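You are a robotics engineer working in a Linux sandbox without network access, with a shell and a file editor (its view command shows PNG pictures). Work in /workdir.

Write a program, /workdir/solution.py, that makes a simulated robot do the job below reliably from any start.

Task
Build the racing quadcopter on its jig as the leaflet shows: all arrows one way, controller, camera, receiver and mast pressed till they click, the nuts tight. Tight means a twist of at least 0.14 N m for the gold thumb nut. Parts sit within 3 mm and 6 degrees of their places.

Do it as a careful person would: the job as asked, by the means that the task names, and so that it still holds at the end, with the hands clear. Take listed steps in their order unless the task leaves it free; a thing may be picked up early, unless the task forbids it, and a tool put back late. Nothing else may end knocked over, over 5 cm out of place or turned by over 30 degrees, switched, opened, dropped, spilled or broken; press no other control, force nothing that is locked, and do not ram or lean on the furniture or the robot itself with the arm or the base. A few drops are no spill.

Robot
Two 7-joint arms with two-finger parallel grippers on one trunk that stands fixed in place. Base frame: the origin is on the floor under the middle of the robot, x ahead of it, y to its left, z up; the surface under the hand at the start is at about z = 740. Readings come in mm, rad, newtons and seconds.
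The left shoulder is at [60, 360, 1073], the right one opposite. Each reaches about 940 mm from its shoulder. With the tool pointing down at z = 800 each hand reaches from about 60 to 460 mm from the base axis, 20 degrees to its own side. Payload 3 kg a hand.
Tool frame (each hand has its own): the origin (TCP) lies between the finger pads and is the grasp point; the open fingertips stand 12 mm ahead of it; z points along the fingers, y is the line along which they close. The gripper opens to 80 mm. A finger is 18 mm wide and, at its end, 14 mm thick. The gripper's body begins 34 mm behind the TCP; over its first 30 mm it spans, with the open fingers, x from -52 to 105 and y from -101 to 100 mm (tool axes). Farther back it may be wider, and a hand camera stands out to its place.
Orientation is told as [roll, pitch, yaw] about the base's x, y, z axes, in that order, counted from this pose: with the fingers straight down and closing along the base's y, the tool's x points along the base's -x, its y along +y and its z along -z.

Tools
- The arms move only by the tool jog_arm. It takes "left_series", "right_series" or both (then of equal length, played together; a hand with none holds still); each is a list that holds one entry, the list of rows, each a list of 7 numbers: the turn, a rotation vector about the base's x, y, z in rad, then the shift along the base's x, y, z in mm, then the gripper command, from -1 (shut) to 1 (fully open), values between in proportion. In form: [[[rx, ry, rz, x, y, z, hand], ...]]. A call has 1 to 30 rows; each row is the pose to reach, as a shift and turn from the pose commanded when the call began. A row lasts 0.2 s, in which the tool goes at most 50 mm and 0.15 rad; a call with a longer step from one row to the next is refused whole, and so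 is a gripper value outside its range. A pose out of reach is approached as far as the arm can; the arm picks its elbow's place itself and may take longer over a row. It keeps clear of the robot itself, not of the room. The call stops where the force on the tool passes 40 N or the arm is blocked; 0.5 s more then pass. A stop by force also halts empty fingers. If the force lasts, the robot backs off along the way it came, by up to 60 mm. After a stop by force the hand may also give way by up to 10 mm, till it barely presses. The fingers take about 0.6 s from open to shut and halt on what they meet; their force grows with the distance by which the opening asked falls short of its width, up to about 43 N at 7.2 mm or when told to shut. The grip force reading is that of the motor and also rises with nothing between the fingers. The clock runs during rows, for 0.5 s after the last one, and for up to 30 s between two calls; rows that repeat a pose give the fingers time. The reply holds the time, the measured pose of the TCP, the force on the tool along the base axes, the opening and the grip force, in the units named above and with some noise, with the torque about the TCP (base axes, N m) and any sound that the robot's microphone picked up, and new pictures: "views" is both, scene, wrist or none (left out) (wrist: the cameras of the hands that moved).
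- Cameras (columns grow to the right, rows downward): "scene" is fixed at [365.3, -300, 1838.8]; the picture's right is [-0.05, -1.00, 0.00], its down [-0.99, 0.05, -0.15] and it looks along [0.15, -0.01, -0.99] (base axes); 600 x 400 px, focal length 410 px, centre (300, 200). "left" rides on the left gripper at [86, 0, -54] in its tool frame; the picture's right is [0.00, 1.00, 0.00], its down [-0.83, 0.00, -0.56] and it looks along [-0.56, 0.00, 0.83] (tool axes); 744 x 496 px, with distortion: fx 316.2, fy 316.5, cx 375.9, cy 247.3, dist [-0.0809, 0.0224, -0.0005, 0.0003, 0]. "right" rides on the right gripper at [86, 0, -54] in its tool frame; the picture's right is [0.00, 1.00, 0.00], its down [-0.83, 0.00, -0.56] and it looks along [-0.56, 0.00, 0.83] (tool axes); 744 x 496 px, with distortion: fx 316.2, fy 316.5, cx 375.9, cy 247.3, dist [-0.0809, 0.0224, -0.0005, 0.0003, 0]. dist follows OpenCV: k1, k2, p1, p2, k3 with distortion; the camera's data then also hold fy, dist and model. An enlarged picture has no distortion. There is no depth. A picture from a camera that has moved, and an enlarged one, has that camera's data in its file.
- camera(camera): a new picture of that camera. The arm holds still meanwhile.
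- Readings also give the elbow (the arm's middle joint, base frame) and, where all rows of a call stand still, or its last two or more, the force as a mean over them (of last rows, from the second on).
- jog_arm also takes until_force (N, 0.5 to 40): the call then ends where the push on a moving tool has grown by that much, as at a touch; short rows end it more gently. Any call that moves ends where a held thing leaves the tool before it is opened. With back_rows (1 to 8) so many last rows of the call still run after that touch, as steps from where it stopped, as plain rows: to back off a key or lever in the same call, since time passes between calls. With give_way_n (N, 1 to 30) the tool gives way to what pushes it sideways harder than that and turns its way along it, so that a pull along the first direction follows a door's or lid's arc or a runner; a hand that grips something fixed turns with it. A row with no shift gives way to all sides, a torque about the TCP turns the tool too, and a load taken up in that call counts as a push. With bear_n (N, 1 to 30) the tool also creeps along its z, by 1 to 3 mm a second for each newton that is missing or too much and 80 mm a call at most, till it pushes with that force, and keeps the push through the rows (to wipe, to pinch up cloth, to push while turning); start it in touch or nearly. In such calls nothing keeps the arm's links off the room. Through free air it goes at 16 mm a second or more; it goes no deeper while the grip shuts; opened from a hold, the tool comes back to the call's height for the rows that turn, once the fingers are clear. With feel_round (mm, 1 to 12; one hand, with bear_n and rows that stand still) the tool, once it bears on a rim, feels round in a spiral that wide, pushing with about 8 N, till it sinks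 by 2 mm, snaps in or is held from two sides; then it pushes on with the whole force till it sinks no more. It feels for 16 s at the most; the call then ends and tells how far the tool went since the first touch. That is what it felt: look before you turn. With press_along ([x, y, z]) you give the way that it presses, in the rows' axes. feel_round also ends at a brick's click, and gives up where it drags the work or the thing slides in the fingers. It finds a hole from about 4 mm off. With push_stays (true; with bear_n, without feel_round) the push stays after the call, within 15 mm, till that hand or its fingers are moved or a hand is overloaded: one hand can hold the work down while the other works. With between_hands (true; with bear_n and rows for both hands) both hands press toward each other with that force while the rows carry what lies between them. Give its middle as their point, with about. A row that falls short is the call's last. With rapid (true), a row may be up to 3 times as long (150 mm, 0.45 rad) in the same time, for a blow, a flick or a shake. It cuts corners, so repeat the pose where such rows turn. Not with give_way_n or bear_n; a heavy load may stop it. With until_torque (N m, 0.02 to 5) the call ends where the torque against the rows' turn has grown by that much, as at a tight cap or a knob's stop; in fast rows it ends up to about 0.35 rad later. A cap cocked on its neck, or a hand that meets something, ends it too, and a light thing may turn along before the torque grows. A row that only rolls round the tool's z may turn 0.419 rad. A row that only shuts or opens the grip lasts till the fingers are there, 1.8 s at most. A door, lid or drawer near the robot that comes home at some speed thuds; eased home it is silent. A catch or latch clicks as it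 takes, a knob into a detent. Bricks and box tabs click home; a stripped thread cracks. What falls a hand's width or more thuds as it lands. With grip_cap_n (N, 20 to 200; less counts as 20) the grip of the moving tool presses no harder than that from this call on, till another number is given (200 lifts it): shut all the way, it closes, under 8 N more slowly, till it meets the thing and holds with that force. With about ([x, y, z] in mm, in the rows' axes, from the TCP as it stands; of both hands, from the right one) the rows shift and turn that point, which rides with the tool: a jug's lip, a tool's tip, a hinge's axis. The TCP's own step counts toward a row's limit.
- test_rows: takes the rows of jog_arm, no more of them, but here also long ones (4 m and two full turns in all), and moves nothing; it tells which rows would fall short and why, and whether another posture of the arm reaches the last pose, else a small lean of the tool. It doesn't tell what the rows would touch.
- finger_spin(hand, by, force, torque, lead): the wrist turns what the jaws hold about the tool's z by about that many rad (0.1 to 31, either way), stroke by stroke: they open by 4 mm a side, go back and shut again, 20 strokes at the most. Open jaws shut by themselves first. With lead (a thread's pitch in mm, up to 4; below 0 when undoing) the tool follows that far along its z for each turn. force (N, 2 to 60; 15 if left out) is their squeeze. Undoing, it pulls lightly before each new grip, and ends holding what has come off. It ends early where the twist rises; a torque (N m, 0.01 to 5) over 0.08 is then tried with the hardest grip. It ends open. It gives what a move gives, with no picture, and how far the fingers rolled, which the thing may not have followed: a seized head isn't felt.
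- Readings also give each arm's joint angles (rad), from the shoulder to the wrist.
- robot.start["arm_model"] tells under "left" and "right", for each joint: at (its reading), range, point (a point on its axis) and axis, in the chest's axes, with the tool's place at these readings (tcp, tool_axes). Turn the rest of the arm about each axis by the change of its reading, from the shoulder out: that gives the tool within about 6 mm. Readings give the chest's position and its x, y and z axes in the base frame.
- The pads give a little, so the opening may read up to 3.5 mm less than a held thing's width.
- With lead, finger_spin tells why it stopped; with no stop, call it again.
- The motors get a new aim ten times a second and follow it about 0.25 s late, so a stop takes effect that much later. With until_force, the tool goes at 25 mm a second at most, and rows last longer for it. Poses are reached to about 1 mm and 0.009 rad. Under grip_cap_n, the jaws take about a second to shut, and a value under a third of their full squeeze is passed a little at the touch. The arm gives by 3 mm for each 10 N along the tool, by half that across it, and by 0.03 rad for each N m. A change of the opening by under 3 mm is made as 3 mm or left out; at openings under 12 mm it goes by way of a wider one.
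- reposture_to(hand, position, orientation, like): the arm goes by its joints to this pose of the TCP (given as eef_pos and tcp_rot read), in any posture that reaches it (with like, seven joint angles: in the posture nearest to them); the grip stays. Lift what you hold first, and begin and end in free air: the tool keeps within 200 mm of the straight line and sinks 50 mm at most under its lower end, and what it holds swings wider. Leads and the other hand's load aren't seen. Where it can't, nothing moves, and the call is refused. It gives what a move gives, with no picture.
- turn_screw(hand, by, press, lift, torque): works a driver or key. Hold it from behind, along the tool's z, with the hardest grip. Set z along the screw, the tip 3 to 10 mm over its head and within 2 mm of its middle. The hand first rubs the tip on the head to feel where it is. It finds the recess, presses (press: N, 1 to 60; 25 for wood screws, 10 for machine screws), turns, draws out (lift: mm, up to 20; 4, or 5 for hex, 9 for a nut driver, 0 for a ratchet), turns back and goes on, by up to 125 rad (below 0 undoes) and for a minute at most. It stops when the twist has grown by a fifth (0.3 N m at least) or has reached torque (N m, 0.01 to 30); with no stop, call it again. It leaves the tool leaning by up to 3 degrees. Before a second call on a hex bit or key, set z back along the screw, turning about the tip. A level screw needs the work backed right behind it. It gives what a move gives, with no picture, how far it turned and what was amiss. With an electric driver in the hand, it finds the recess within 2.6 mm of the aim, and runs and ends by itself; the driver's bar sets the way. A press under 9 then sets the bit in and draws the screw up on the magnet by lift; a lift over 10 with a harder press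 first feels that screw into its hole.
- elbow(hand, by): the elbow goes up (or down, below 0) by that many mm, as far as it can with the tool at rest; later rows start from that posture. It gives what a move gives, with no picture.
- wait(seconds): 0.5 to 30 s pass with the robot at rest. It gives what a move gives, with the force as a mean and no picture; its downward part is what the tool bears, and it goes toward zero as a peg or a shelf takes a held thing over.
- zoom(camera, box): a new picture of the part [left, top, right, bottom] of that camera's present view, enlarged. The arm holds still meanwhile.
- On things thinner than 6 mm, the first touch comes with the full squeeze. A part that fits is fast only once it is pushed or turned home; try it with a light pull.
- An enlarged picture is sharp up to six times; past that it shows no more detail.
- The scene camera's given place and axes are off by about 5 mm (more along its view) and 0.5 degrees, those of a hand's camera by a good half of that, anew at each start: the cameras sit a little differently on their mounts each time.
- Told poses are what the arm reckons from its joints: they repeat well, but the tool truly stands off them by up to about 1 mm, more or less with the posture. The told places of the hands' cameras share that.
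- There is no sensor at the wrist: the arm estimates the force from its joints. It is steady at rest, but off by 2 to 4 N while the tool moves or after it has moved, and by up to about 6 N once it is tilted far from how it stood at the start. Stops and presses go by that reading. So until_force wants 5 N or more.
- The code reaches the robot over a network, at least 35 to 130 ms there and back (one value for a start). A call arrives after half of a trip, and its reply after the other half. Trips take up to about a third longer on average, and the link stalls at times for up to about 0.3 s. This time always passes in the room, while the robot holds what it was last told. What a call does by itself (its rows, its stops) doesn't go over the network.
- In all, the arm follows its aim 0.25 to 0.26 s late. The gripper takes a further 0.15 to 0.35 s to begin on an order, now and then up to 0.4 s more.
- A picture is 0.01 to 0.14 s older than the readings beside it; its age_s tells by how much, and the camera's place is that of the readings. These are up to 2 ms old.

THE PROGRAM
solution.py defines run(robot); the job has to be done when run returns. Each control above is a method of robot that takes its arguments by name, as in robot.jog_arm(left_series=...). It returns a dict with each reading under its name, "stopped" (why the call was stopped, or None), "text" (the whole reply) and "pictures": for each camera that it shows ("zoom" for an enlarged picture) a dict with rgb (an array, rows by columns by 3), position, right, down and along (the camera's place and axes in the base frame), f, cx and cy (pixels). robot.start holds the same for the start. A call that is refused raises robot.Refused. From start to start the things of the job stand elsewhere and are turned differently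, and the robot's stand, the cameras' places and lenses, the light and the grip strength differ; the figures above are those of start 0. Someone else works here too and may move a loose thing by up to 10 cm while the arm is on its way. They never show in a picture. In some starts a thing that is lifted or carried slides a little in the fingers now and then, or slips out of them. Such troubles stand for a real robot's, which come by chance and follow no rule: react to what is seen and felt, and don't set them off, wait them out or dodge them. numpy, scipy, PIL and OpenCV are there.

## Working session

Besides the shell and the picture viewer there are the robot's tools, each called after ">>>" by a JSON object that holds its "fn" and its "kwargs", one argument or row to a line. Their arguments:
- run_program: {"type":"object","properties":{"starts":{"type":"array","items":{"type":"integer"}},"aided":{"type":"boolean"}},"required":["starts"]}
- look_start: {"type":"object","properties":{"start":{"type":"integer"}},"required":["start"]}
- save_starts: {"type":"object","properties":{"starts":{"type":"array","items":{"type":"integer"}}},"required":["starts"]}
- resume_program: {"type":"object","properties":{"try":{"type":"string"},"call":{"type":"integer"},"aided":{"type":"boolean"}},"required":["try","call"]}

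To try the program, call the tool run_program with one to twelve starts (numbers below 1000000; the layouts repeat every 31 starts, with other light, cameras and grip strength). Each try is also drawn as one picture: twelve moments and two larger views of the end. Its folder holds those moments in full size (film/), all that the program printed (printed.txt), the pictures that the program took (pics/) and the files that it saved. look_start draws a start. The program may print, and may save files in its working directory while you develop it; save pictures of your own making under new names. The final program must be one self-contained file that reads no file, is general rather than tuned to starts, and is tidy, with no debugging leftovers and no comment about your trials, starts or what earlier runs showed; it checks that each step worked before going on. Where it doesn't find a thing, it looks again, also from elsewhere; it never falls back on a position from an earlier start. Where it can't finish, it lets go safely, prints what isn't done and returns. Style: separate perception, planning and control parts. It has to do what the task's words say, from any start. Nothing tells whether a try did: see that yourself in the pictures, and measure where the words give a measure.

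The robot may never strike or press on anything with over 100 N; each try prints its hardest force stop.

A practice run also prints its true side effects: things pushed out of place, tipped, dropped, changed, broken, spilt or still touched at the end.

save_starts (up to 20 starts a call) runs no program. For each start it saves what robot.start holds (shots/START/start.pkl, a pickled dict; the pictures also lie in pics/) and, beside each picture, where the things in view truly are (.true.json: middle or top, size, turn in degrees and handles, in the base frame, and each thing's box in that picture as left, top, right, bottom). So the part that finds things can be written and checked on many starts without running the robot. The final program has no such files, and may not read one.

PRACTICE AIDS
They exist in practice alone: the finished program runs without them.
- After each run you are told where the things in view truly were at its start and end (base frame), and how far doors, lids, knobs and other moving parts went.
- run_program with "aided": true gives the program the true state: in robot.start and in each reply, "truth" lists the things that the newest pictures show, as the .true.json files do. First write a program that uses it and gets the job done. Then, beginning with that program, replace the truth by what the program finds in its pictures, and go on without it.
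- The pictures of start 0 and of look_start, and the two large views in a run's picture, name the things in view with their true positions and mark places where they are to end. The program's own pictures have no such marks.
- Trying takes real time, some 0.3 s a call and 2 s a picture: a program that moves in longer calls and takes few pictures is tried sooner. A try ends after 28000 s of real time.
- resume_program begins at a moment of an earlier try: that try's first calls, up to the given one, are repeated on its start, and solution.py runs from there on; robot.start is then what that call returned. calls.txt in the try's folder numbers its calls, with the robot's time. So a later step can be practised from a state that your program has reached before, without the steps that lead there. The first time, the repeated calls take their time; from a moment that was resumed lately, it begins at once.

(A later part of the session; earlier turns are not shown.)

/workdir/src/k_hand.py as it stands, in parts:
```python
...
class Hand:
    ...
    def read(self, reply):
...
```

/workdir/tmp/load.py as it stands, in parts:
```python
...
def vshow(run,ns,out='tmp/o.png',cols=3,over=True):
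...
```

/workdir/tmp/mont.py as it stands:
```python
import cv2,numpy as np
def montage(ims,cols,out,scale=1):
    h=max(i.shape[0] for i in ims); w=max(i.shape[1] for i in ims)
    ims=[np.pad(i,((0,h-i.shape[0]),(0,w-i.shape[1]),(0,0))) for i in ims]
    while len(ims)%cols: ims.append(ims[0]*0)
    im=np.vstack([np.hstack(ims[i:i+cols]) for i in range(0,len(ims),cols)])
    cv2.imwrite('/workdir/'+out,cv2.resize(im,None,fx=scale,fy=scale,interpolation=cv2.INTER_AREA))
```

>>> {"fn": "run_program", "kwargs": {
  "starts": [221,222,223,224,225,226,227,228,229,230,231,233],
  "aided": true
}}

```text
start 221: the program ran to its end; ended at 310 s after 254 calls; force stops 1, the hardest at 40 N; side effects: none; picture: runs/036_start221/film.png
truly, at the start (base frame, mm): bottom plate middle [478.0, -3.0, 766.0], turned -88.0 degrees; orange motor arm middle [651.0, -376.0, 757.0], turned -89.0 degrees; orange motor arm middle [360.0, -248.0, 757.0], turned -45.0 degrees; white motor arm middle [838.0, -435.0, 757.0], turned -87.0 degrees; white motor arm middle [742.0, -364.0, 757.0], turned -60.0 degrees; grey deck plate middle [515.0, 198.0, 761.0], turned -166.0 degrees; blue power board middle [370.0, -402.0, 744.0], turned -13.0 degrees; purple standoff middle [673.0, 287.0, 755.0], turned -105.0 degrees; purple standoff middle [832.0, 198.0, 755.0], turned 99.0 degrees; purple standoff middle [781.0, 207.0, 755.0], turned 43.0 degrees; purple standoff middle [616.0, -141.0, 761.0], turned -114.0 degrees; top plate middle [669.0, 60.0, 760.0], turned 83.0 degrees; red flight controller middle [588.0, -332.0, 745.0], turned -179.0 degrees; yellow nose camera middle [435.0, -503.0, 749.0], turned 149.0 degrees; green tail receiver middle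 [483.0, -438.0, 748.0], turned -106.0 degrees; white compass mast middle [738.0, 268.0, 762.0], turned -112.0 degrees
truly, at the end (base frame, mm): bottom plate middle [650.0, -122.0, 784.0], turned -90.0 degrees; orange motor arm middle [704.0, -192.0, 778.0], turned -44.0 degrees; orange motor arm middle [596.0, -192.0, 778.0], turned -135.0 degrees; white motor arm middle [596.0, -47.0, 778.0], turned 135.0 degrees; white motor arm middle [704.0, -48.0, 778.0], turned 45.0 degrees; grey deck plate middle [515.0, 198.0, 761.0], turned -166.0 degrees; blue power board middle [370.0, -402.0, 744.0], turned -13.0 degrees; purple standoff middle [673.0, 287.0, 755.0], turned -105.0 degrees; purple standoff middle [832.0, 198.0, 755.0], turned 99.0 degrees; purple standoff middle [781.0, 207.0, 755.0], turned 43.0 degrees; purple standoff middle [480.0, -276.0, 755.0], turned -114.0 degrees; top plate middle [386.0, 109.0, 746.0], turned 83.0 degrees; red flight controller middle [588.0, -332.0, 745.0], turned -179.0 degrees; yellow nose camera middle [435.0, -503.0, 749.0], turned 149.0 degrees; green tail receiver middle [483.0, -438.0, 748.0], turned -106.0 degrees; white compass mast middle [738.0, 268.0, 762.0], turned -112.0 degrees
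225 dropped white arm [ 740. -294.  817.]

start 222: the program ran to its end; ended at 635 s after 402 calls; force stops 0; side effects: none; picture: runs/036_start222/film.png
truly, at the start (base frame, mm): bottom plate middle [759.0, 110.0, 781.0], turned -87.0 degrees; orange motor arm middle [818.0, -416.0, 757.0], turned -11.0 degrees; orange motor arm middle [361.0, -232.0, 757.0], turned -104.0 degrees; white motor arm middle [598.0, -356.0, 757.0], turned -104.0 degrees; white motor arm middle [691.0, -322.0, 757.0], turned -115.0 degrees; grey deck plate middle [586.0, 39.0, 765.0], turned -59.0 degrees; blue power board middle [579.0, -479.0, 744.0], turned -176.0 degrees; purple standoff middle [566.0, 288.0, 755.0], turned 31.0 degrees; purple standoff middle [769.0, 225.0, 755.0], turned 170.0 degrees; purple standoff middle [383.0, -72.0, 755.0], turned -3.0 degrees; top plate middle [511.0, -153.0, 750.0], turned 34.0 degrees; red flight controller middle [693.0, -446.0, 745.0], turned -56.0 degrees; yellow nose camera middle [459.0, -336.0, 749.0], turned -79.0 degrees; green tail receiver middle [428.0, -469.0, 748.0], turned 23.0 degrees; white compass mast middle [893.0, 301.0, 762.0], turned -37.0 degrees; gold thumb nut middle [793.0, -119.0, 746.0], turned -71.0 degrees
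truly, at the end (base frame, mm): bottom plate middle [650.0, -123.0, 784.0], turned -90.0 degrees; orange motor arm middle [655.0, -101.0, 756.0], turned 20.0 degrees; orange motor arm middle [705.0, -192.0, 778.0], turned -45.0 degrees; white motor arm middle [598.0, -356.0, 757.0], turned -104.0 degrees; white motor arm middle [691.0, -322.0, 757.0], turned -115.0 degrees; grey deck plate middle [445.0, 0.0, 751.0], turned -60.0 degrees; blue power board middle [579.0, -479.0, 744.0], turned -176.0 degrees; purple standoff middle [566.0, 288.0, 755.0], turned 31.0 degrees; purple standoff middle [769.0, 225.0, 755.0], turned 170.0 degrees; purple standoff middle [383.0, -72.0, 755.0], turned -3.0 degrees; top plate middle [405.0, 205.0, 746.0], turned 34.0 degrees; red flight controller middle [693.0, -446.0, 745.0], turned -56.0 degrees; yellow nose camera middle [459.0, -336.0, 749.0], turned -79.0 degrees; green tail receiver middle [428.0, -469.0, 748.0], turned 23.0 degrees; white compass mast middle [893.0, 301.0, 762.0], turned -37.0 degrees; gold thumb nut middle [479.0, -125.0, 746.0], turned -73.0 degrees
213 inject orange arm [ 703. -148.  858.]
213 dropped orange arm [ 703. -148.  858.]
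Stopped: no orange arm is to be seen. Not fitted: orange arm, white arm, white arm, deck plate, power board, controller, receiver, camera, standoff, standoff, standoff, standoff, top plate, nut, nut, nut, nut, mast.

start 223: the program ran to its end; ended at 862 s after 677 calls; force stops 1, the hardest at 45 N; side effects: none; picture: runs/036_start223/film.png
truly, at the start (base frame, mm): bottom plate middle [735.0, 103.0, 781.0], turned -94.0 degrees; orange motor arm middle [646.0, -367.0, 757.0], turned -81.0 degrees; orange motor arm middle [436.0, -324.0, 757.0], turned -63.0 degrees; white motor arm middle [516.0, -333.0, 757.0], turned -89.0 degrees; white motor arm middle [707.0, -339.0, 757.0], turned -91.0 degrees; grey deck plate middle [518.0, -128.0, 756.0], turned -134.0 degrees; blue power board middle [903.0, -404.0, 744.0], turned 159.0 degrees; purple standoff middle [678.0, -94.0, 761.0], turned 27.0 degrees; purple standoff middle [804.0, 180.0, 755.0], turned -161.0 degrees; purple standoff middle [872.0, 182.0, 755.0], turned -15.0 degrees; purple standoff middle [405.0, 81.0, 755.0], turned 112.0 degrees; top plate middle [609.0, 115.0, 761.0], turned 50.0 degrees; red flight controller middle [548.0, -484.0, 745.0], turned -12.0 degrees; yellow nose camera middle [758.0, -326.0, 749.0], turned -162.0 degrees; green tail receiver middle [675.0, -505.0, 748.0], turned 20.0 degrees; white compass mast middle [823.0, 271.0, 762.0], turned -22.0 degrees
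truly, at the end (base frame, mm): bottom plate middle [457.0, 12.0, 767.0], turned 13.0 degrees; orange motor arm middle [707.0, -191.0, 777.0], turned -43.0 degrees; orange motor arm middle [596.0, -192.0, 777.0], turned -135.0 degrees; white motor arm middle [596.0, -48.0, 777.0], turned 135.0 degrees; white motor arm middle [704.0, -48.0, 777.0], turned 45.0 degrees; grey deck plate middle [366.0, -277.0, 751.0], turned -152.0 degrees; blue power board middle [827.0, -421.0, 744.0], turned 164.0 degrees; purple standoff middle [640.0, -310.0, 755.0], turned 27.0 degrees; purple standoff middle [804.0, 180.0, 755.0], turned -161.0 degrees; purple standoff middle [872.0, 182.0, 755.0], turned -15.0 degrees; top plate middle [609.0, 115.0, 761.0], turned 50.0 degrees; red flight controller middle [548.0, -484.0, 745.0], turned -12.0 degrees; yellow nose camera middle [758.0, -326.0, 749.0], turned -162.0 degrees; green tail receiver middle [605.0, -433.0, 748.0], turned 43.0 degrees; white compass mast middle [823.0, 271.0, 762.0], turned -22.0 degrees; gold thumb nut middle [579.0, -305.0, 746.0], turned 61.0 degrees
374 inject orange arm [603. -70. 805.]
374 dropped orange arm [603. -70. 805.]
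464 inject orange arm [ 618. -175.  799.]
464 dropped orange arm [ 618. -175.  799.]
482 bumped orange arm [0.25 0.29 2.96]
496 bumped orange arm [0.62 0.09 7.5 ]
510 missed orange arm 18.7
522 bumped orange arm [ 0.51 -0.64  2.88]
569 bumped orange arm [0.68 0.82 5.5 ]
578 bumped orange arm [1.21 0.76 5.49]
630 inject white arm [ 724. -119.  830.]
630 dropped white arm [ 724. -119.  830.]
715 inject white arm [ 640. -133.  847.]
715 dropped white arm [ 640. -133.  847.]
732 not there white arm [ 611. -109.  759.]
755 not there white arm [ 610. -110.  762.]
776 not there white arm [ 611. -110.  761.]

start 224: the program ran to its end; ended at 642 s after 495 calls; force stops 0; side effects: none; picture: runs/036_start224/film.png
truly, at the start (base frame, mm): bottom plate middle [733.0, 102.0, 781.0], turned -104.0 degrees; orange motor arm middle [645.0, -350.0, 757.0], turned -90.0 degrees; orange motor arm middle [541.0, -450.0, 757.0], turned 139.0 degrees; white motor arm middle [447.0, -228.0, 757.0], turned 93.0 degrees; white motor arm middle [695.0, -317.0, 757.0], turned 87.0 degrees; grey deck plate middle [454.0, 218.0, 751.0], turned -64.0 degrees; blue power board middle [901.0, -459.0, 744.0], turned 127.0 degrees; purple standoff middle [451.0, 73.0, 755.0], turned -19.0 degrees; purple standoff middle [504.0, -8.0, 755.0], turned 147.0 degrees; purple standoff middle [606.0, -63.0, 761.0], turned 104.0 degrees; purple standoff middle [512.0, -101.0, 755.0], turned 46.0 degrees; top plate middle [617.0, 82.0, 761.0], turned 105.0 degrees; red flight controller middle [781.0, -305.0, 745.0], turned -119.0 degrees; yellow nose camera middle [712.0, -474.0, 749.0], turned -162.0 degrees; green tail receiver middle [386.0, -277.0, 748.0], turned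 -92.0 degrees; white compass mast middle [863.0, 200.0, 762.0], turned -96.0 degrees
truly, at the end (base frame, mm): bottom plate middle [650.0, -122.0, 784.0], turned -90.0 degrees; orange motor arm middle [704.0, -192.0, 778.0], turned -45.0 degrees; orange motor arm middle [596.0, -192.0, 778.0], turned -135.0 degrees; white motor arm middle [704.0, -48.0, 778.0], turned 45.0 degrees; white motor arm middle [596.0, -48.0, 778.0], turned 135.0 degrees; grey deck plate middle [454.0, 218.0, 751.0], turned -64.0 degrees; blue power board middle [808.0, -425.0, 744.0], turned 132.0 degrees; purple standoff middle [451.0, 73.0, 755.0], turned -19.0 degrees; purple standoff middle [504.0, -8.0, 755.0], turned 147.0 degrees; purple standoff middle [464.0, -60.0, 755.0], turned 105.0 degrees; purple standoff middle [512.0, -101.0, 755.0], turned 46.0 degrees; top plate middle [617.0, 82.0, 761.0], turned 105.0 degrees; red flight controller middle [781.0, -305.0, 745.0], turned -119.0 degrees; yellow nose camera middle [712.0, -474.0, 749.0], turned -162.0 degrees; green tail receiver middle [386.0, -277.0, 748.0], turned -92.0 degrees; white compass mast middle [863.0, 200.0, 762.0], turned -96.0 degrees
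247 inject orange arm [ 626. -146.  800.]
247 dropped orange arm [ 626. -146.  800.]
337 inject orange arm [679. -12. 790.]
337 dropped orange arm [679. -12. 790.]
448 inject white arm [695. -92. 791.]
448 dropped white arm [695. -92. 791.]
542 inject white arm [642. -84. 856.]
542 dropped white arm [642. -84. 856.]
595 not there white arm [626. -97. 787.]

start 225: the program ran to its end; ended at 344 s after 250 calls; force stops 0; side effects: none; picture: runs/036_start225/film.png
truly, at the start (base frame, mm): bottom plate middle [578.0, 182.0, 775.0], turned -2.0 degrees; orange motor arm middle [655.0, -339.0, 757.0], turned -28.0 degrees; orange motor arm middle [445.0, -112.0, 757.0], turned 161.0 degrees; white motor arm middle [416.0, -283.0, 757.0], turned -92.0 degrees; white motor arm middle [525.0, -371.0, 757.0], turned -106.0 degrees; grey deck plate middle [432.0, 241.0, 751.0], turned -92.0 degrees; blue power board middle [876.0, -460.0, 744.0], turned 36.0 degrees; purple standoff middle [920.0, 204.0, 755.0], turned 137.0 degrees; purple standoff middle [789.0, -143.0, 755.0], turned -98.0 degrees; purple standoff middle [595.0, 297.0, 755.0], turned -136.0 degrees; purple standoff middle [645.0, 5.0, 761.0], turned 18.0 degrees; top plate middle [535.0, 25.0, 755.0], turned -134.0 degrees; red flight controller middle [781.0, -207.0, 745.0], turned 12.0 degrees; yellow nose camera middle [572.0, -479.0, 749.0], turned 76.0 degrees; green tail receiver middle [631.0, -440.0, 748.0], turned 106.0 degrees; white compass mast middle [851.0, 181.0, 762.0], turned 172.0 degrees
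truly, at the end (base frame, mm): bottom plate middle [650.0, -123.0, 784.0], turned -90.0 degrees; orange motor arm middle [674.0, -61.0, 757.0], turned -61.0 degrees; orange motor arm middle [704.0, -192.0, 778.0], turned -45.0 degrees; white motor arm middle [416.0, -283.0, 757.0], turned -92.0 degrees; white motor arm middle [525.0, -371.0, 757.0], turned -106.0 degrees; grey deck plate middle [432.0, 241.0, 751.0], turned -92.0 degrees; blue power board middle [384.0, 81.0, 744.0], turned 5.0 degrees; purple standoff middle [468.0, 127.0, 755.0], turned 113.0 degrees; purple standoff middle [789.0, -143.0, 755.0], turned -98.0 degrees; purple standoff middle [611.0, 330.0, 755.0], turned -175.0 degrees; purple standoff middle [459.0, 71.0, 755.0], turned 26.0 degrees; top plate middle [535.0, 25.0, 755.0], turned -134.0 degrees; red flight controller middle [342.0, 27.0, 745.0], turned 15.0 degrees; yellow nose camera middle [572.0, -479.0, 749.0], turned 76.0 degrees; green tail receiver middle [631.0, -440.0, 748.0], turned 106.0 degrees; white compass mast middle [851.0, 181.0, 762.0], turned 172.0 degrees
288 inject orange arm [675. -10. 849.]
288 dropped orange arm [675. -10. 849.]
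Stopped: the orange arm cannot be reached. Not fitted: orange arm, white arm, white arm, deck plate, power board, controller, receiver, camera, standoff, standoff, standoff, standoff, top plate, nut, nut, nut, nut, mast.

start 226: the program ran to its end; ended at 847 s after 645 calls; force stops 4, the hardest at 40 N; side effects: none; picture: runs/036_start226/film.png
truly, at the start (base frame, mm): bottom plate middle [759.0, -4.0, 781.0], turned -93.0 degrees; orange motor arm middle [642.0, -433.0, 757.0], turned 87.0 degrees; orange motor arm middle [425.0, -447.0, 757.0], turned 158.0 degrees; white motor arm middle [560.0, -459.0, 757.0], turned -87.0 degrees; white motor arm middle [696.0, -453.0, 757.0], turned -91.0 degrees; grey deck plate middle [525.0, 45.0, 766.0], turned 172.0 degrees; blue power board middle [754.0, -388.0, 744.0], turned 91.0 degrees; purple standoff middle [468.0, -17.0, 755.0], turned 90.0 degrees; purple standoff middle [600.0, 177.0, 755.0], turned 148.0 degrees; purple standoff middle [772.0, -121.0, 746.0], turned -89.0 degrees; purple standoff middle [393.0, -107.0, 755.0], turned -35.0 degrees; top plate middle [667.0, -22.0, 761.0], turned 86.0 degrees; red flight controller middle [720.0, -573.0, 745.0], turned -68.0 degrees; yellow nose camera middle [937.0, -480.0, 749.0], turned -55.0 degrees; green tail receiver middle [526.0, -570.0, 748.0], turned -39.0 degrees; white compass mast middle [430.0, 173.0, 762.0], turned -121.0 degrees
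truly, at the end (base frame, mm): bottom plate middle [585.0, -275.0, 778.0], turned -10.0 degrees; orange motor arm middle [501.0, -239.0, 759.0], turned -90.0 degrees; orange motor arm middle [705.0, -292.0, 777.0], turned -45.0 degrees; white motor arm middle [560.0, -459.0, 757.0], turned -87.0 degrees; white motor arm middle [696.0, -453.0, 757.0], turned -91.0 degrees; grey deck plate middle [525.0, 45.0, 766.0], turned 172.0 degrees; blue power board middle [754.0, -388.0, 744.0], turned 91.0 degrees; purple standoff middle [468.0, -17.0, 755.0], turned 90.0 degrees; purple standoff middle [600.0, 177.0, 755.0], turned 148.0 degrees; purple standoff middle [489.0, -389.0, 755.0], turned -82.0 degrees; purple standoff middle [393.0, -107.0, 755.0], turned -35.0 degrees; top plate middle [667.0, -22.0, 761.0], turned 86.0 degrees; red flight controller middle [720.0, -573.0, 745.0], turned -68.0 degrees; yellow nose camera middle [815.0, -463.0, 749.0], turned -75.0 degrees; green tail receiver middle [526.0, -570.0, 748.0], turned -39.0 degrees; white compass mast middle [430.0, 173.0, 762.0], turned -121.0 degrees
292 not there orange arm [ 445. -484.  756.]
374 not there orange arm [ 445. -484.  756.]
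503 inject orange arm [ 664. -289.  791.]
503 dropped orange arm [ 664. -289.  791.]
640 inject orange arm [ 668. -171.  800.]
640 dropped orange arm [ 668. -171.  800.]
704 no entry orange arm 46.5
712 no entry orange arm 46.3
722 no entry orange arm 46.4
734 no entry orange arm 28.0
764 travel right stopped (right hand): the force on the tool passed its limit at 40 N (the readings are from after the stop); the commanded pose is now the measured one [ 527. -239.  802.] [ 595. -291.  833.]
787 travel right stopped (right hand): the force on the tool passed its limit at 40 N (the readings are from after the stop); the commanded pose is now the measured one [ 527. -242.  805.] [ 595. -292.  833.]
810 travel right stopped (right hand): the force on the tool passed its limit at 40 N (the readings are from after the stop); the commanded pose is now the measured one [ 538. -248.  808.] [ 595. -291.  833.]
834 travel right stopped (right hand): the force on the tool passed its limit at 40 N (the readings are from after the stop); the commanded pose is now the measured one [ 534. -246.  808.] [ 595. -292.  834.]
Stopped: something that cannot be made out is in the hand's way. Not fitted: orange arm, white arm, white arm, deck plate, power board, controller, receiver, camera, standoff, standoff, standoff, standoff, top plate, nut, nut, nut, nut, mast.

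start 227: the program ran to its end; ended at 812 s after 628 calls; force stops 0; side effects: none; picture: runs/036_start227/film.png
truly, at the start (base frame, mm): bottom plate middle [457.0, 97.0, 779.0], turned -99.0 degrees; orange motor arm middle [708.0, -297.0, 757.0], turned -9.0 degrees; orange motor arm middle [529.0, -359.0, 757.0], turned -88.0 degrees; white motor arm middle [608.0, -340.0, 757.0], turned -90.0 degrees; white motor arm middle [421.0, -323.0, 757.0], turned -120.0 degrees; grey deck plate middle [430.0, -91.0, 751.0], turned 122.0 degrees; blue power board middle [785.0, -199.0, 744.0], turned 59.0 degrees; purple standoff middle [657.0, -41.0, 761.0], turned -111.0 degrees; purple standoff middle [726.0, 248.0, 749.0], turned 2.0 degrees; purple standoff middle [636.0, 243.0, 761.0], turned 8.0 degrees; purple standoff middle [616.0, -79.0, 761.0], turned 146.0 degrees; top plate middle [853.0, 219.0, 752.0], turned -111.0 degrees; red flight controller middle [772.0, -399.0, 745.0], turned 3.0 degrees; yellow nose camera middle [417.0, -217.0, 749.0], turned -120.0 degrees; green tail receiver middle [468.0, -434.0, 748.0], turned -172.0 degrees; white compass mast middle [428.0, 250.0, 762.0], turned 43.0 degrees
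truly, at the end (base frame, mm): bottom plate middle [650.0, -122.0, 784.0], turned -90.0 degrees; orange motor arm middle [596.0, -192.0, 778.0], turned -135.0 degrees; orange motor arm middle [705.0, -191.0, 778.0], turned -45.0 degrees; white motor arm middle [704.0, -47.0, 778.0], turned 45.0 degrees; white motor arm middle [596.0, -47.0, 778.0], turned 135.0 degrees; grey deck plate middle [430.0, -91.0, 751.0], turned 122.0 degrees; blue power board middle [785.0, -199.0, 744.0], turned 59.0 degrees; purple standoff middle [371.0, 36.0, 755.0], turned -110.0 degrees; purple standoff middle [726.0, 248.0, 749.0], turned 2.0 degrees; purple standoff middle [675.0, -360.0, 755.0], turned 147.0 degrees; top plate middle [853.0, 219.0, 752.0], turned -111.0 degrees; red flight controller middle [772.0, -399.0, 745.0], turned 3.0 degrees; yellow nose camera middle [417.0, -217.0, 749.0], turned -120.0 degrees; green tail receiver middle [468.0, -434.0, 748.0], turned -172.0 degrees; white compass mast middle [428.0, 250.0, 762.0], turned 43.0 degrees; gold thumb nut middle [791.0, -463.0, 746.0], turned 23.0 degrees
87 dropped standoff [657. -41. 809.]
189 inject orange arm [675. -54. 832.]
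189 dropped orange arm [675. -54. 832.]
338 inject orange arm [624. -31. 857.]
338 dropped orange arm [624. -31. 857.]
391 dropped orange arm [ 528. -263.  895.]
461 inject white arm [682. -67. 847.]
461 dropped white arm [682. -67. 847.]
543 dropped white arm [684. -98. 834.]
734 inject white arm [651. -50. 807.]
734 dropped white arm [651. -50. 807.]

start 228: the program ran to its end; ended at 767 s after 579 calls; force stops 1, the hardest at 40 N; side effects: none; picture: runs/036_start228/film.png
truly, at the start (base frame, mm): bottom plate middle [736.0, 104.0, 776.0], turned 149.0 degrees; orange motor arm middle [641.0, -455.0, 757.0], turned -90.0 degrees; orange motor arm middle [505.0, -461.0, 757.0], turned 86.0 degrees; white motor arm middle [566.0, -477.0, 757.0], turned -96.0 degrees; white motor arm middle [702.0, -482.0, 757.0], turned -100.0 degrees; grey deck plate middle [457.0, -164.0, 751.0], turned 49.0 degrees; blue power board middle [934.0, -501.0, 744.0], turned -161.0 degrees; purple standoff middle [588.0, -176.0, 761.0], turned 81.0 degrees; purple standoff middle [380.0, 172.0, 755.0], turned 61.0 degrees; purple standoff middle [431.0, 59.0, 755.0], turned -149.0 degrees; purple standoff middle [802.0, 191.0, 755.0], turned 105.0 degrees; top plate middle [508.0, 53.0, 756.0], turned 91.0 degrees; red flight controller middle [870.0, -581.0, 745.0], turned 120.0 degrees; yellow nose camera middle [482.0, -298.0, 749.0], turned 130.0 degrees; green tail receiver middle [366.0, -302.0, 748.0], turned 30.0 degrees; white compass mast middle [865.0, 66.0, 762.0], turned 1.0 degrees
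truly, at the end (base frame, mm): bottom plate middle [650.0, -222.0, 784.0], turned -90.0 degrees; orange motor arm middle [704.0, -292.0, 778.0], turned -45.0 degrees; orange motor arm middle [596.0, -291.0, 778.0], turned -135.0 degrees; white motor arm middle [704.0, -148.0, 778.0], turned 45.0 degrees; white motor arm middle [596.0, -148.0, 778.0], turned 135.0 degrees; grey deck plate middle [457.0, -164.0, 751.0], turned 49.0 degrees; blue power board middle [835.0, -496.0, 744.0], turned -141.0 degrees; purple standoff middle [439.0, -55.0, 755.0], turned 80.0 degrees; purple standoff middle [380.0, 172.0, 755.0], turned 61.0 degrees; purple standoff middle [431.0, 59.0, 755.0], turned -149.0 degrees; purple standoff middle [802.0, 191.0, 755.0], turned 105.0 degrees; top plate middle [508.0, 53.0, 756.0], turned 91.0 degrees; red flight controller middle [369.0, -74.0, 745.0], turned 90.0 degrees; yellow nose camera middle [482.0, -298.0, 749.0], turned 130.0 degrees; green tail receiver middle [366.0, -302.0, 748.0], turned 30.0 degrees; white compass mast middle [865.0, 66.0, 762.0], turned 1.0 degrees
268 inject orange arm [ 572. -137.  824.]
268 dropped orange arm [ 572. -137.  824.]
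362 travel right stopped (right hand): the force on the tool passed its limit at 40 N (the readings are from after the stop); the commanded pose is now the measured one [ 604. -184.  820.] [ 604. -184.  804.]
371 inject orange arm [ 677. -223.  858.]
371 dropped orange arm [ 677. -223.  858.]
424 not there orange arm [ 465. -440.  757.]
441 not there orange arm [ 463. -439.  758.]
458 not there orange arm [ 465. -439.  760.]
476 not there orange arm [ 462. -440.  759.]
492 not there orange arm [ 466. -439.  761.]
505 not there orange arm [ 466. -438.  757.]
631 inject white arm [ 734. -163.  841.]
631 dropped white arm [ 734. -163.  841.]
717 inject white arm [ 633. -256.  818.]
717 dropped white arm [ 633. -256.  818.]

start 229: the program ran to its end; ended at 228 s after 170 calls; force stops 0; side effects: none; picture: runs/036_start229/film.png
truly, at the start (base frame, mm): bottom plate middle [745.0, 18.0, 781.0], turned -90.0 degrees; orange motor arm middle [908.0, -539.0, 757.0], turned 114.0 degrees; orange motor arm middle [386.0, -333.0, 757.0], turned 46.0 degrees; white motor arm middle [499.0, -266.0, 757.0], turned 73.0 degrees; white motor arm middle [777.0, -293.0, 757.0], turned -92.0 degrees; grey deck plate middle [430.0, -16.0, 751.0], turned -58.0 degrees; blue power board middle [750.0, -513.0, 744.0], turned -62.0 degrees; purple standoff middle [416.0, 103.0, 755.0], turned -139.0 degrees; purple standoff middle [480.0, 113.0, 755.0], turned -175.0 degrees; purple standoff middle [836.0, 97.0, 755.0], turned -128.0 degrees; purple standoff middle [685.0, 195.0, 755.0], turned 134.0 degrees; top plate middle [616.0, -82.0, 757.0], turned -45.0 degrees; red flight controller middle [678.0, -411.0, 745.0], turned -154.0 degrees;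 yellow nose camera middle [613.0, -416.0, 749.0], turned 92.0 degrees; green tail receiver middle [421.0, -432.0, 748.0], turned -24.0 degrees; white compass mast middle [759.0, 177.0, 762.0], turned -137.0 degrees
truly, at the end (base frame, mm): bottom plate middle [607.0, -227.0, 779.0], turned -90.0 degrees; orange motor arm middle [705.0, -293.0, 777.0], turned -45.0 degrees; orange motor arm middle [587.0, -126.0, 749.0], turned 62.0 degrees; white motor arm middle [499.0, -266.0, 757.0], turned 73.0 degrees; white motor arm middle [777.0, -293.0, 757.0], turned -92.0 degrees; grey deck plate middle [430.0, -16.0, 751.0], turned -58.0 degrees; blue power board middle [750.0, -513.0, 744.0], turned -62.0 degrees; purple standoff middle [416.0, 103.0, 755.0], turned -139.0 degrees; purple standoff middle [480.0, 113.0, 755.0], turned -175.0 degrees; purple standoff middle [836.0, 97.0, 755.0], turned -128.0 degrees; purple standoff middle [685.0, 195.0, 755.0], turned 134.0 degrees; top plate middle [405.0, -175.0, 746.0], turned -45.0 degrees; red flight controller middle [678.0, -411.0, 745.0], turned -154.0 degrees; yellow nose camera middle [613.0, -416.0, 749.0], turned 92.0 degrees; green tail receiver middle [421.0, -432.0, 748.0], turned -24.0 degrees; white compass mast middle [759.0, 177.0, 762.0], turned -137.0 degrees
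127 inject orange arm [ 594. -162.  792.]
127 dropped orange arm [ 594. -162.  792.]
Stopped: the orange arm cannot be reached. Not fitted: orange arm, white arm, white arm, deck plate, power board, controller, receiver, camera, standoff, standoff, standoff, standoff, top plate, nut, nut, nut, nut, mast.

start 230: the program ran to its end; ended at 637 s after 493 calls; force stops 0; side effects: none; picture: runs/036_start230/film.png
truly, at the start (base frame, mm): bottom plate middle [740.0, 91.0, 781.0], turned -90.0 degrees; orange motor arm middle [512.0, -391.0, 757.0], turned 138.0 degrees; orange motor arm middle [507.0, -154.0, 757.0], turned 107.0 degrees; white motor arm middle [772.0, -130.0, 757.0], turned -84.0 degrees; white motor arm middle [645.0, -408.0, 757.0], turned 83.0 degrees; grey deck plate middle [607.0, 254.0, 760.0], turned -9.0 degrees; blue power board middle [772.0, -383.0, 744.0], turned -87.0 degrees; purple standoff middle [433.0, 31.0, 755.0], turned -71.0 degrees; purple standoff middle [418.0, -51.0, 755.0], turned -30.0 degrees; purple standoff middle [370.0, 237.0, 755.0], turned 97.0 degrees; purple standoff middle [869.0, 150.0, 755.0], turned 13.0 degrees; top plate middle [645.0, 91.0, 761.0], turned -90.0 degrees; red flight controller middle [915.0, -362.0, 745.0], turned 124.0 degrees; yellow nose camera middle [749.0, -480.0, 749.0], turned 177.0 degrees; green tail receiver middle [365.0, -430.0, 748.0], turned 147.0 degrees; white compass mast middle [812.0, 269.0, 762.0], turned -40.0 degrees
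truly, at the end (base frame, mm): bottom plate middle [650.0, -122.0, 784.0], turned -90.0 degrees; orange motor arm middle [596.0, -192.0, 778.0], turned -134.0 degrees; orange motor arm middle [704.0, -192.0, 778.0], turned -45.0 degrees; white motor arm middle [704.0, -48.0, 778.0], turned 45.0 degrees; white motor arm middle [708.0, -95.0, 769.0], turned -68.0 degrees; grey deck plate middle [607.0, 254.0, 760.0], turned -9.0 degrees; blue power board middle [772.0, -383.0, 744.0], turned -87.0 degrees; purple standoff middle [433.0, 31.0, 755.0], turned -71.0 degrees; purple standoff middle [418.0, -51.0, 755.0], turned -30.0 degrees; purple standoff middle [869.0, 150.0, 755.0], turned 13.0 degrees; top plate middle [645.0, 91.0, 761.0], turned -90.0 degrees; red flight controller middle [704.0, -320.0, 745.0], turned 166.0 degrees; yellow nose camera middle [749.0, -480.0, 749.0], turned 177.0 degrees; green tail receiver middle [365.0, -430.0, 748.0], turned 147.0 degrees; white compass mast middle [812.0, 269.0, 762.0], turned -40.0 degrees; gold thumb nut middle [550.0, -277.0, 746.0], turned 70.0 degrees
204 inject orange arm [ 746. -113.  800.]
204 dropped orange arm [ 746. -113.  800.]
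267 inject orange arm [ 629. -203.  832.]
267 dropped orange arm [ 629. -203.  832.]
448 inject white arm [ 642. -148.  841.]
448 dropped white arm [ 642. -148.  841.]
619 inject white arm [671. -85. 841.]
619 dropped white arm [671. -85. 841.]
Stopped: the white arm cannot be reached. Not fitted: white arm, deck plate, power board, controller, receiver, camera, standoff, standoff, standoff, standoff, top plate, nut, nut, nut, nut, mast.

start 231: the program ran to its end; ended at 555 s after 453 calls; force stops 0; side effects: none; picture: runs/036_start231/film.png
truly, at the start (base frame, mm): bottom plate middle [724.0, 126.0, 781.0], turned 163.0 degrees; orange motor arm middle [808.0, -460.0, 757.0], turned -27.0 degrees; orange motor arm middle [352.0, -346.0, 757.0], turned 45.0 degrees; white motor arm middle [616.0, -373.0, 757.0], turned -103.0 degrees; white motor arm middle [894.0, -368.0, 757.0], turned -3.0 degrees; grey deck plate middle [580.0, 126.0, 766.0], turned -93.0 degrees; blue power board middle [718.0, -313.0, 744.0], turned 98.0 degrees; purple standoff middle [395.0, 78.0, 755.0], turned -97.0 degrees; purple standoff middle [473.0, 112.0, 755.0], turned -155.0 degrees; purple standoff middle [754.0, 280.0, 755.0], turned 10.0 degrees; purple standoff middle [411.0, 281.0, 755.0], turned -35.0 degrees; top plate middle [518.0, -63.0, 751.0], turned 152.0 degrees; red flight controller middle [469.0, -190.0, 745.0], turned 174.0 degrees; yellow nose camera middle [522.0, -296.0, 749.0], turned -73.0 degrees; green tail receiver middle [684.0, -483.0, 748.0], turned 160.0 degrees; white compass mast middle [863.0, 169.0, 762.0], turned 107.0 degrees
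truly, at the end (base frame, mm): bottom plate middle [650.0, -122.0, 784.0], turned -90.0 degrees; orange motor arm middle [596.0, -192.0, 778.0], turned -135.0 degrees; orange motor arm middle [705.0, -192.0, 778.0], turned -45.0 degrees; white motor arm middle [705.0, -49.0, 778.0], turned 44.0 degrees; white motor arm middle [596.0, -48.0, 778.0], turned 135.0 degrees; grey deck plate middle [580.0, 126.0, 766.0], turned -93.0 degrees; blue power board middle [718.0, -313.0, 744.0], turned 98.0 degrees; purple standoff middle [395.0, 78.0, 755.0], turned -97.0 degrees; purple standoff middle [473.0, 112.0, 755.0], turned -155.0 degrees; purple standoff middle [754.0, 280.0, 755.0], turned 10.0 degrees; purple standoff middle [411.0, 281.0, 755.0], turned -35.0 degrees; top plate middle [424.0, -61.0, 746.0], turned 152.0 degrees; red flight controller middle [469.0, -190.0, 745.0], turned 174.0 degrees; yellow nose camera middle [522.0, -296.0, 749.0], turned -73.0 degrees; green tail receiver middle [684.0, -483.0, 748.0], turned 160.0 degrees; white compass mast middle [863.0, 169.0, 762.0], turned 107.0 degrees
259 inject orange arm [ 566. -208.  832.]
259 dropped orange arm [ 566. -208.  832.]
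352 inject orange arm [ 549. -156.  808.]
352 dropped orange arm [ 549. -156.  808.]
424 inject white arm [ 733. -172.  832.]
424 dropped white arm [ 733. -172.  832.]
484 inject white arm [670. -85. 832.]
484 dropped white arm [670. -85. 832.]

start 233: the program ran to its end; ended at 801 s after 642 calls; force stops 0; side effects: none; picture: runs/036_start233/film.png
truly, at the start (base frame, mm): bottom plate middle [742.0, 104.0, 781.0], turned -89.0 degrees; orange motor arm middle [450.0, -76.0, 757.0], turned 96.0 degrees; orange motor arm middle [591.0, -356.0, 757.0], turned 69.0 degrees; white motor arm middle [361.0, -312.0, 757.0], turned 119.0 degrees; white motor arm middle [758.0, -330.0, 757.0], turned -97.0 degrees; grey deck plate middle [459.0, -195.0, 751.0], turned 175.0 degrees; blue power board middle [845.0, -392.0, 744.0], turned -5.0 degrees; purple standoff middle [463.0, 161.0, 755.0], turned -88.0 degrees; purple standoff middle [664.0, 2.0, 761.0], turned -54.0 degrees; purple standoff middle [528.0, -39.0, 746.0], turned 89.0 degrees; purple standoff middle [725.0, -2.0, 761.0], turned 155.0 degrees; top plate middle [571.0, 103.0, 761.0], turned 90.0 degrees; red flight controller middle [695.0, -427.0, 745.0], turned -84.0 degrees; yellow nose camera middle [775.0, -500.0, 749.0], turned 142.0 degrees; green tail receiver middle [492.0, -476.0, 748.0], turned -18.0 degrees; white compass mast middle [771.0, 267.0, 762.0], turned -179.0 degrees
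truly, at the end (base frame, mm): bottom plate middle [650.0, -122.0, 784.0], turned -90.0 degrees; orange motor arm middle [705.0, -191.0, 778.0], turned -44.0 degrees; orange motor arm middle [596.0, -192.0, 778.0], turned -135.0 degrees; white motor arm middle [704.0, -48.0, 778.0], turned 45.0 degrees; white motor arm middle [596.0, -47.0, 778.0], turned 135.0 degrees; grey deck plate middle [459.0, -195.0, 751.0], turned 175.0 degrees; blue power board middle [845.0, -392.0, 744.0], turned -5.0 degrees; purple standoff middle [463.0, 161.0, 755.0], turned -88.0 degrees; purple standoff middle [459.0, 50.0, 755.0], turned -54.0 degrees; purple standoff middle [528.0, -39.0, 746.0], turned 89.0 degrees; purple standoff middle [685.0, -311.0, 755.0], turned -179.0 degrees; top plate middle [571.0, 103.0, 761.0], turned 90.0 degrees; red flight controller middle [695.0, -427.0, 745.0], turned -84.0 degrees; yellow nose camera middle [775.0, -500.0, 749.0], turned 142.0 degrees; green tail receiver middle [492.0, -476.0, 748.0], turned -18.0 degrees; white compass mast middle [771.0, 267.0, 762.0], turned -179.0 degrees
144 dropped nut [ 655. -360.  771.]
185 not there bottom plate [737. 107. 784.]
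271 inject orange arm [ 592. -202.  839.]
271 dropped orange arm [ 592. -202.  839.]
417 inject orange arm [ 597. -226.  807.]
417 dropped orange arm [ 597. -226.  807.]
518 dropped white arm [ 360. -311.  767.]
590 inject white arm [ 681. -158.  864.]
590 dropped white arm [ 681. -158.  864.]
718 refused right [ 538. -276.  867.] [ 510. -190.  999.]
722 refused right [ 511. -191.  999.] [ 544. -445.  779.]
755 inject white arm [578. -76. 839.]
755 dropped white arm [578. -76. 839.]
```

```bash
cd /workdir; cat tmp/wl.py tmp/mv.py; for s in 229 226; do echo == $s; grep -v '^   view' runs/036_start$s/log.txt | awk '/inject/{f=1} f' | cut -c1-170 | head -40; done
```

```text
"""wl(run,view) -> mock Job with the world saved at that view"""
import sys; A=sys.argv[1:]; sys.argv=sys.argv[:1]; __name__='x'
exec(open('/workdir/tmp/mock.py').read())
def wl(run,n):
    J=setup(int(run.split('start')[1])%31); v,w0,d=vload(run,n); w=J.world
    w.things=w0.things; w.jig=w.things[0]; w.level,w.walls=w0.level,w0.walls; w.clutter=pickle.load(open(f'runs/{run}/world.pkl','rb'))['clutter']
    for t in w.things:
        if t.seat: t.seat=min([s for s in SEATS if s.kind==t.kind],key=lambda s:norm((w.jig.pose@s.pose-t.pose)[:3,3]))
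    return J,w,v,d
"""mv.py RUN:N ... montage of views from several runs"""
exec(open('/workdir/tmp/load.py').read())
ims=[]
for a in sys.argv[1:]:
    r,n=a.split(':'); vshow(r,[int(n)],cols=1,over=True); im=cv2.imread('/workdir/tmp/o.png'); im=cv2.resize(im,(744,496)); cv2.putText(im,a,(10,480),0,0.7,(0,0,255),2); ims.append(im)
while len(ims)%2: ims.append(ims[0]*0)
cv2.imwrite('/workdir/tmp/o.png',np.vstack([np.hstack(ims[i:i+2]) for i in range(0,len(ims),2)]))
== 229
 126.9 inject orange arm [ 594. -162.  792.]
 126.9 dropped orange arm [ 594. -162.  792.]
 126.9 find again orange arm [ 594. -162.  740.]
 140.2 stock gone [] missing ['orange arm']
 140.2 found orange arm [ 586. -126.  748.] 0.59 141
 148.3   close orange arm 0.78 0.15 138.7
 148.3 inspect orange arm 0.69 [ 0.32 -0.12 -1.07 -0.91 -2.   -0.09]
 148.3 blocked orange arm [ 587. -127.  747.] ['orange arm']
 148.3   stroke blockers None
 155.9   close orange arm 0.88 0.86 0.1
 155.9 inspect orange arm 0.86 [-0.37 -1.08  0.15 -0.03 -0.01  0.11]
 158.2 take orange arm right relay [96  0 17] 3.56 [ 885.31 -494.73  765.78] 40 -157 678
 166.3 gripped 26.8 27.8
 168.4   held orange arm 0.85 [ 0.6   0.04 -0.15 -0.09  0.17 -0.08] 0.84 [ 0.63  0.02 -0.17 -0.07  0.22 -0.04]
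 173.0   held orange arm 0.83 [-0.07 -0.04  0.05  0.05  0.04  0.07] 0.83 [-0.06 -0.05  0.04  0.05  0.04  0.07]
 173.0 set down orange arm [ 663.15 -561.78  739.52] 40 -157
 185.4   close orange arm 0.86 0.85 0.2
 185.4 inspect orange arm 0.85 [ 1.01  0.2   0.1  -0.01 -0.01 -0.37]
 186.6 take orange arm right direct [46.  0.  2.] 0.34 [ 646.25 -519.21  752.82] 0 -67 531
 191.3 gripped 14.0 15.4
 193.2   held orange arm 0.85 [ 0.13 -0.03 -0.03 -0.08  0.03 -0.01] 0.84 [ 0.16 -0.03 -0.04 -0.13  0.04 -0.01]
 203.2   held orange arm 0.84 [ 0.03  0.01 -0.05 -0.04 -0.    0.  ] 0.85 [ 0.04  0.01 -0.06 -0.07 -0.    0.01]
 203.2   build 0.76 [ 0.5  -0.61 -0.02 -0.06 -0.05 -0.06]
 211.1   down [ 0.96 -0.82 -0.22 -0.12 -0.53 -0.36] [1.9 0.5 1.7]
 214.3   build 0.58 [ 0.75 -1.    0.58 -0.07  0.03 -0.  ]
 214.3   seated? orange arm 0.83 [ 1.03 -0.61 -2.67 -1.26 -1.41 -0.37]
 224.0   build 0.55 [-0.14 -0.28  0.64  0.02 -0.   -0.08]
 224.0   seated? orange arm 0.81 [ 1.01 -1.46 -0.45  0.24 -0.67  0.16]
 224.0 SEATED orange arm
 224.0 blocked orange arm [ 587. -127.  747.] ['orange arm']
 224.0   stroke blockers None
== 226
 502.6 inject orange arm [ 664. -289.  791.]
 502.6 dropped orange arm [ 664. -289.  791.]
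 502.6 find again orange arm [ 664. -289.  739.]
 511.9 stock gone [] missing ['orange arm', 'nut']
 511.9 found orange arm [ 677. -256.  766.] 0.72 95
 511.9 found nut [589.   4. 768.] 0.41 175
 511.9 found nut [590.  26. 751.] 0.38 180
 511.9 tidy orange arm [ 677. -256.  766.]
 520.4   close orange arm 0.77 0.57 96.9
 520.4 inspect orange arm 0.68 [-1.69 -0.81  3.12 -2.62  0.52  0.07]
 522.2 take orange arm right skew [62.  0.  5.] 3.0 [ 663.09 -272.87  779.31] 0 18 528
 527.5 gripped 9.3 11.1
 533.0 set down orange arm [ 482.84 -206.01  748.78] -2 18
 538.5 find again orange arm [ 435. -204.  751.]
 547.3 stock gone [] missing ['orange arm', 'nut']
 547.3 found orange arm [ 434. -204.  753.] 0.75 95
 547.3 found nut [531. -57. 762.] 0.29 12
 547.3 found nut [649.   9. 744.] 0.42 34
 554.6   close orange arm 0.74 0.68 94.6
 554.6 inspect orange arm 0.68 [ 0.03  0.01 -2.85 -0.01 -0.01 -0.05]
 555.9 take orange arm right relay [96  0 17] 3.56 [ 384.05 -214.09  763.63] 55 106 370
 560.5 gripped 26.7 27.8
 562.6   held orange arm 0.74 [-0.28 -0.28 -0.27  0.41  0.23 -0.06] 0.71 [ 0.31 -0.24 -0.19  0.66  3.96 -0.04]
 568.8   held orange arm 0.69 [-0.15 -0.05  0.12 -0.   -0.14  0.06] 0.71 [ 0.38 -0.03  0.42  0.11  3.86 -0.19]
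 568.8 set down orange arm [ 477.16 -188.79  739.37] -34 106
 582.1   close orange arm 0.84 0.85 0.3
 582.1 inspect orange arm 0.85 [-0.09 -0.48  0.01 -0.01  0.01 -1.33]
 583.4 take orange arm right direct [46.  0.  2.] 0.35 [ 433.43 -203.83  752.68] 0 18 336
 588.3 gripped 14.3 15.4
 590.3   held orange arm 0.83 [ 0.23  0.19  0.06  0.02  0.09 -0.28] 0.83 [ 0.24  0.19  0.05  0.06  0.09 -0.29]
 598.9   held orange arm 0.85 [ 0.04 -0.1   0.03 -0.08  0.03  0.13] 0.85 [ 0.05 -0.1   0.03 -0.14  0.04  0.15]
 598.9   build 0.73 [ 1.02 -0.44  0.51 -0.01 -0.04  0.06]
 607.2   down [ 0.32 -0.08 -0.93 -0.33 -0.22 -0.4 ] [-1.4 -0.8  4.1]
 610.7   build 0.56 [ 0.97 -0.84  0.28 -0.02  0.01  0.1 ]
 610.7   seated? orange arm 0.83 [ 0.64  0.27 -2.64 -1.33 -1.23 -0.57]
 620.0   build 0.52 [-0.08  0.22  0.65  0.04  0.    0.03]
 620.0   seated? orange arm 0.77 [ 0.69 -0.55 -0.13  0.45 -0.11 -0.03]
 620.0 SEATED orange arm
 624.1   close orange arm 0.86 0.86 0.2
 624.1 inspect orange arm 0.86 [ 0.18  0.41 -0.    0.01  0.01 -0.  ]
```

```bash
cd /workdir; cat tmp/load.py; for s in 229 226 223 225 222 230; do echo == $s; awk '/inject|view/' runs/036_start$s/log.txt | awk '/inject/{printf "%s after view %s\n",$0,v} /view/{v=$2} END{print "last",v}'; done; grep -B16 'view 2[0-3]$' runs/036_start229/calls_log.txt | grep -A14 -B8 inject | cut -c1-200
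```

```text
import sys,pickle,glob,json,time,os
sys.path[:0]=['/workdir/tmp','/workdir']
log=lambda *a:None
for f_ in sorted(glob.glob('/workdir/src/[a-y]_*.py')): exec(compile(open(f_).read(),f_,'exec'))
from mont import montage
np.set_printoptions(suppress=True,precision=2,linewidth=170)
def campose(p):
    T=np.eye(4); R=np.array([p['right'],p['down'],p['along']]).T; u,_,v=np.linalg.svd(R); T[:3,:3]=u@v; T[:3,3]=p['position']; return T
def draw(view,items,most=1500,gamma=.7,scale=1):
    im=(255*(view.rgb[:,:,::-1]/255.)**gamma).astype('u1').copy()
    if scale!=1: im=cv2.resize(im,None,fx=scale,fy=scale,interpolation=cv2.INTER_CUBIC)
    for sh,T in items:
        for p in outline(sh,T,view,most)[1]: cv2.circle(im,tuple((((p+.5)*scale-.5)*16).astype(int)),11,(0,255,0),-1,cv2.LINE_AA,4)
    return im
NAMES={'bottom plate':'bottom plate','orange motor arm':'orange arm','white motor arm':'white arm','grey deck plate':'deck plate','blue power board':'power board','purple standoff':'standoff','top plate':'top plate','red flight controller':'controller','yellow nose camera':'camera','green tail receiver':'receiver','white compass mast':'mast','gold thumb nut':'nut'}
def truepose(t):
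    k=NAMES[t['name']]; return k,shift(*t['centre'])@turn(0,0,t['yaw']*DEG)@(turn(np.pi/2,0,0) if k=='camera' and t['tilt']>80 else np.eye(4))@shift(*-SHAPES[k].middle)
def vload(run,n):
    d=pickle.load(open(f'/workdir/runs/{run}/v{n:03d}.pkl','rb')); pic=dict(d['pic'],rgb=cv2.imdecode(d['rgb'],1))
    v=View(pic,d['camera'],[(hand_shape(round(d['width'])),d['tool'])],d['neutral'])
    w=World(d['level']); w.walls=d['walls']
    for k,p,db,s in d['things']:
        t=Thing(k,p,db); t.seat=s or None; w.things.append(t)
    if w.things: w.jig=w.things[0]
    return v,w,d
def vshow(run,ns,out='tmp/o.png',cols=3,over=True):
    ims=[]
    for n in ns:
        v,w,d=vload(run,n); it=[(t.shape,d['tool']@d['load'][1] if d['load'] and False else t.pose) for t in w.things]
        if d['load']: it.append((SHAPES[d['load'][0]],d['tool']@d['load'][1]))
        im=draw(v,it if over else [],400); im=cv2.resize(im,(620,414),interpolation=cv2.INTER_AREA); cv2.putText(im,str(n),(5,20),0,.7,(0,255,255),2); ims.append(im)
    while len(ims)%cols and len(ims)>cols: ims.append(ims[0]*0)
    cv2.imwrite('/workdir/'+out,np.vstack([np.hstack(ims[i:i+cols]) for i in range(0,len(ims),cols)]))
== 229
 126.9 inject orange arm [ 594. -162.  792.] after view 19
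last 32
== 226
 502.6 inject orange arm [ 664. -289.  791.] after view 73
 640.5 inject orange arm [ 668. -171.  800.] after view 91
last 116
== 223
 374.5 inject orange arm [603. -70. 805.] after view 48
 464.3 inject orange arm [ 618. -175.  799.] after view 60
 630.2 inject white arm [ 724. -119.  830.] after view 84
 715.2 inject white arm [ 640. -133.  847.] after view 96
last 121
== 225
 287.8 inject orange arm [675. -10. 849.] after view 34
last 41
== 222
 212.9 inject orange arm [ 703. -148.  858.] after view 28
last 99
== 230
 203.5 inject orange arm [ 746. -113.  800.] after view 32
 267.0 inject orange arm [ 629. -203.  832.] after view 41
 448.5 inject white arm [ 642. -148.  841.] after view 60
 618.7 inject white arm [671. -85. 841.] after view 82
last 85
   -> 124.2 r [ 632.3 -150.4  787.1] F[-0.3  0.2  0.1] w14.4 q[ 0.29 -3.33]   
   jog right n=5 last=[  0.     0.     0.   -38.18 -11.93   5.    -0.26] {}
   -> 125.8 r [ 593.5 -162.2  792.3] F[-0.6 -0.4 -0.5] w29.2 q[ 0.28 -3.29]   
   jog right n=3 last=[ 0.    0.    0.    0.    0.    0.   -0.26] {}
   -> 126.9 r [ 593.5 -162.1  792.1] F[-0.7 -0.5 -0.5] w29.2 q[ 0.28 -3.29]   
 126.9 inject orange arm [ 594. -162.  792.]
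 126.9 dropped orange arm [ 594. -162.  792.]
 126.9 find again orange arm [ 594. -162.  740.]
   jog right n=2 last=[ 0.    0.    0.    0.    0.   32.   -0.26] {}
   -> 127.9 r [ 593.7 -162.8  823.6] F[ 0.5 -0.4 -0.3] w29.2 q[ 0.36 -3.33]   
   jog right n=1 last=[0. 0. 0. 0. 0. 0. 1.] {'grip_cap_n': 60.0}
   -> 129.3 r [ 593.8 -162.8  823.7] F[ 0.4 -0.4  0.1] w80.0 q[ 0.36 -3.33]   
   jog right n=1 last=[ 574.05 -159.87  905.45    0.35    0.33    0.      2.05    0.09    0.97    0.29] swing
   -> 134.9 r [ 573.8 -159.5  905.9] F[ 1.5 -0.5 -1. ] w80.0 q[-0.    0.29]   
   jog right n=1 last=[0. 0. 0. 0. 0. 0. 1.] {}
   -> 135.7 r [ 573.8 -159.6  905.7] F[ 1.5 -0.6 -1.1] w80.0 q[-0.    0.29]   
   view 20
   jog right n=1 last=[ 577.16 -172.9   905.45    0.37    0.33    0.      2.05   -0.08    0.96   -0.28] swing
   -> 137.4 r [ 577.6 -173.   906. ] F[ 0.2 -0.7 -0.9] w80.0 q[ 0.05 -0.27]   
   jog right n=1 last=[0. 0. 0. 0. 0. 0. 1.] {}
```

```bash
cd /workdir; export OMP_NUM_THREADS=1; cat > tmp/mv3.py <<'E'
exec(open('/workdir/tmp/load.py').read())
ims=[]
for a in sys.argv[1:]:
    r,n=a.split(':'); r=r.replace('/','_start'); vshow(r,[int(n)],cols=1,over=False); im=cv2.imread('/workdir/tmp/o.png'); cv2.putText(im,a,(10,400),0,0.7,(0,0,255),2); ims.append(im)
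while len(ims)%3: ims.append(ims[0]*0)
cv2.imwrite('/workdir/tmp/o.png',np.vstack([np.hstack(ims[i:i+3]) for i in range(0,len(ims),3)]))
E
python3 tmp/mv3.py 036/229:20 036/226:74 036/223:49 036/225:35 036/225:37 036/222:29 036/222:31 036/230:83 036/230:85
```

```text
(no output)
```

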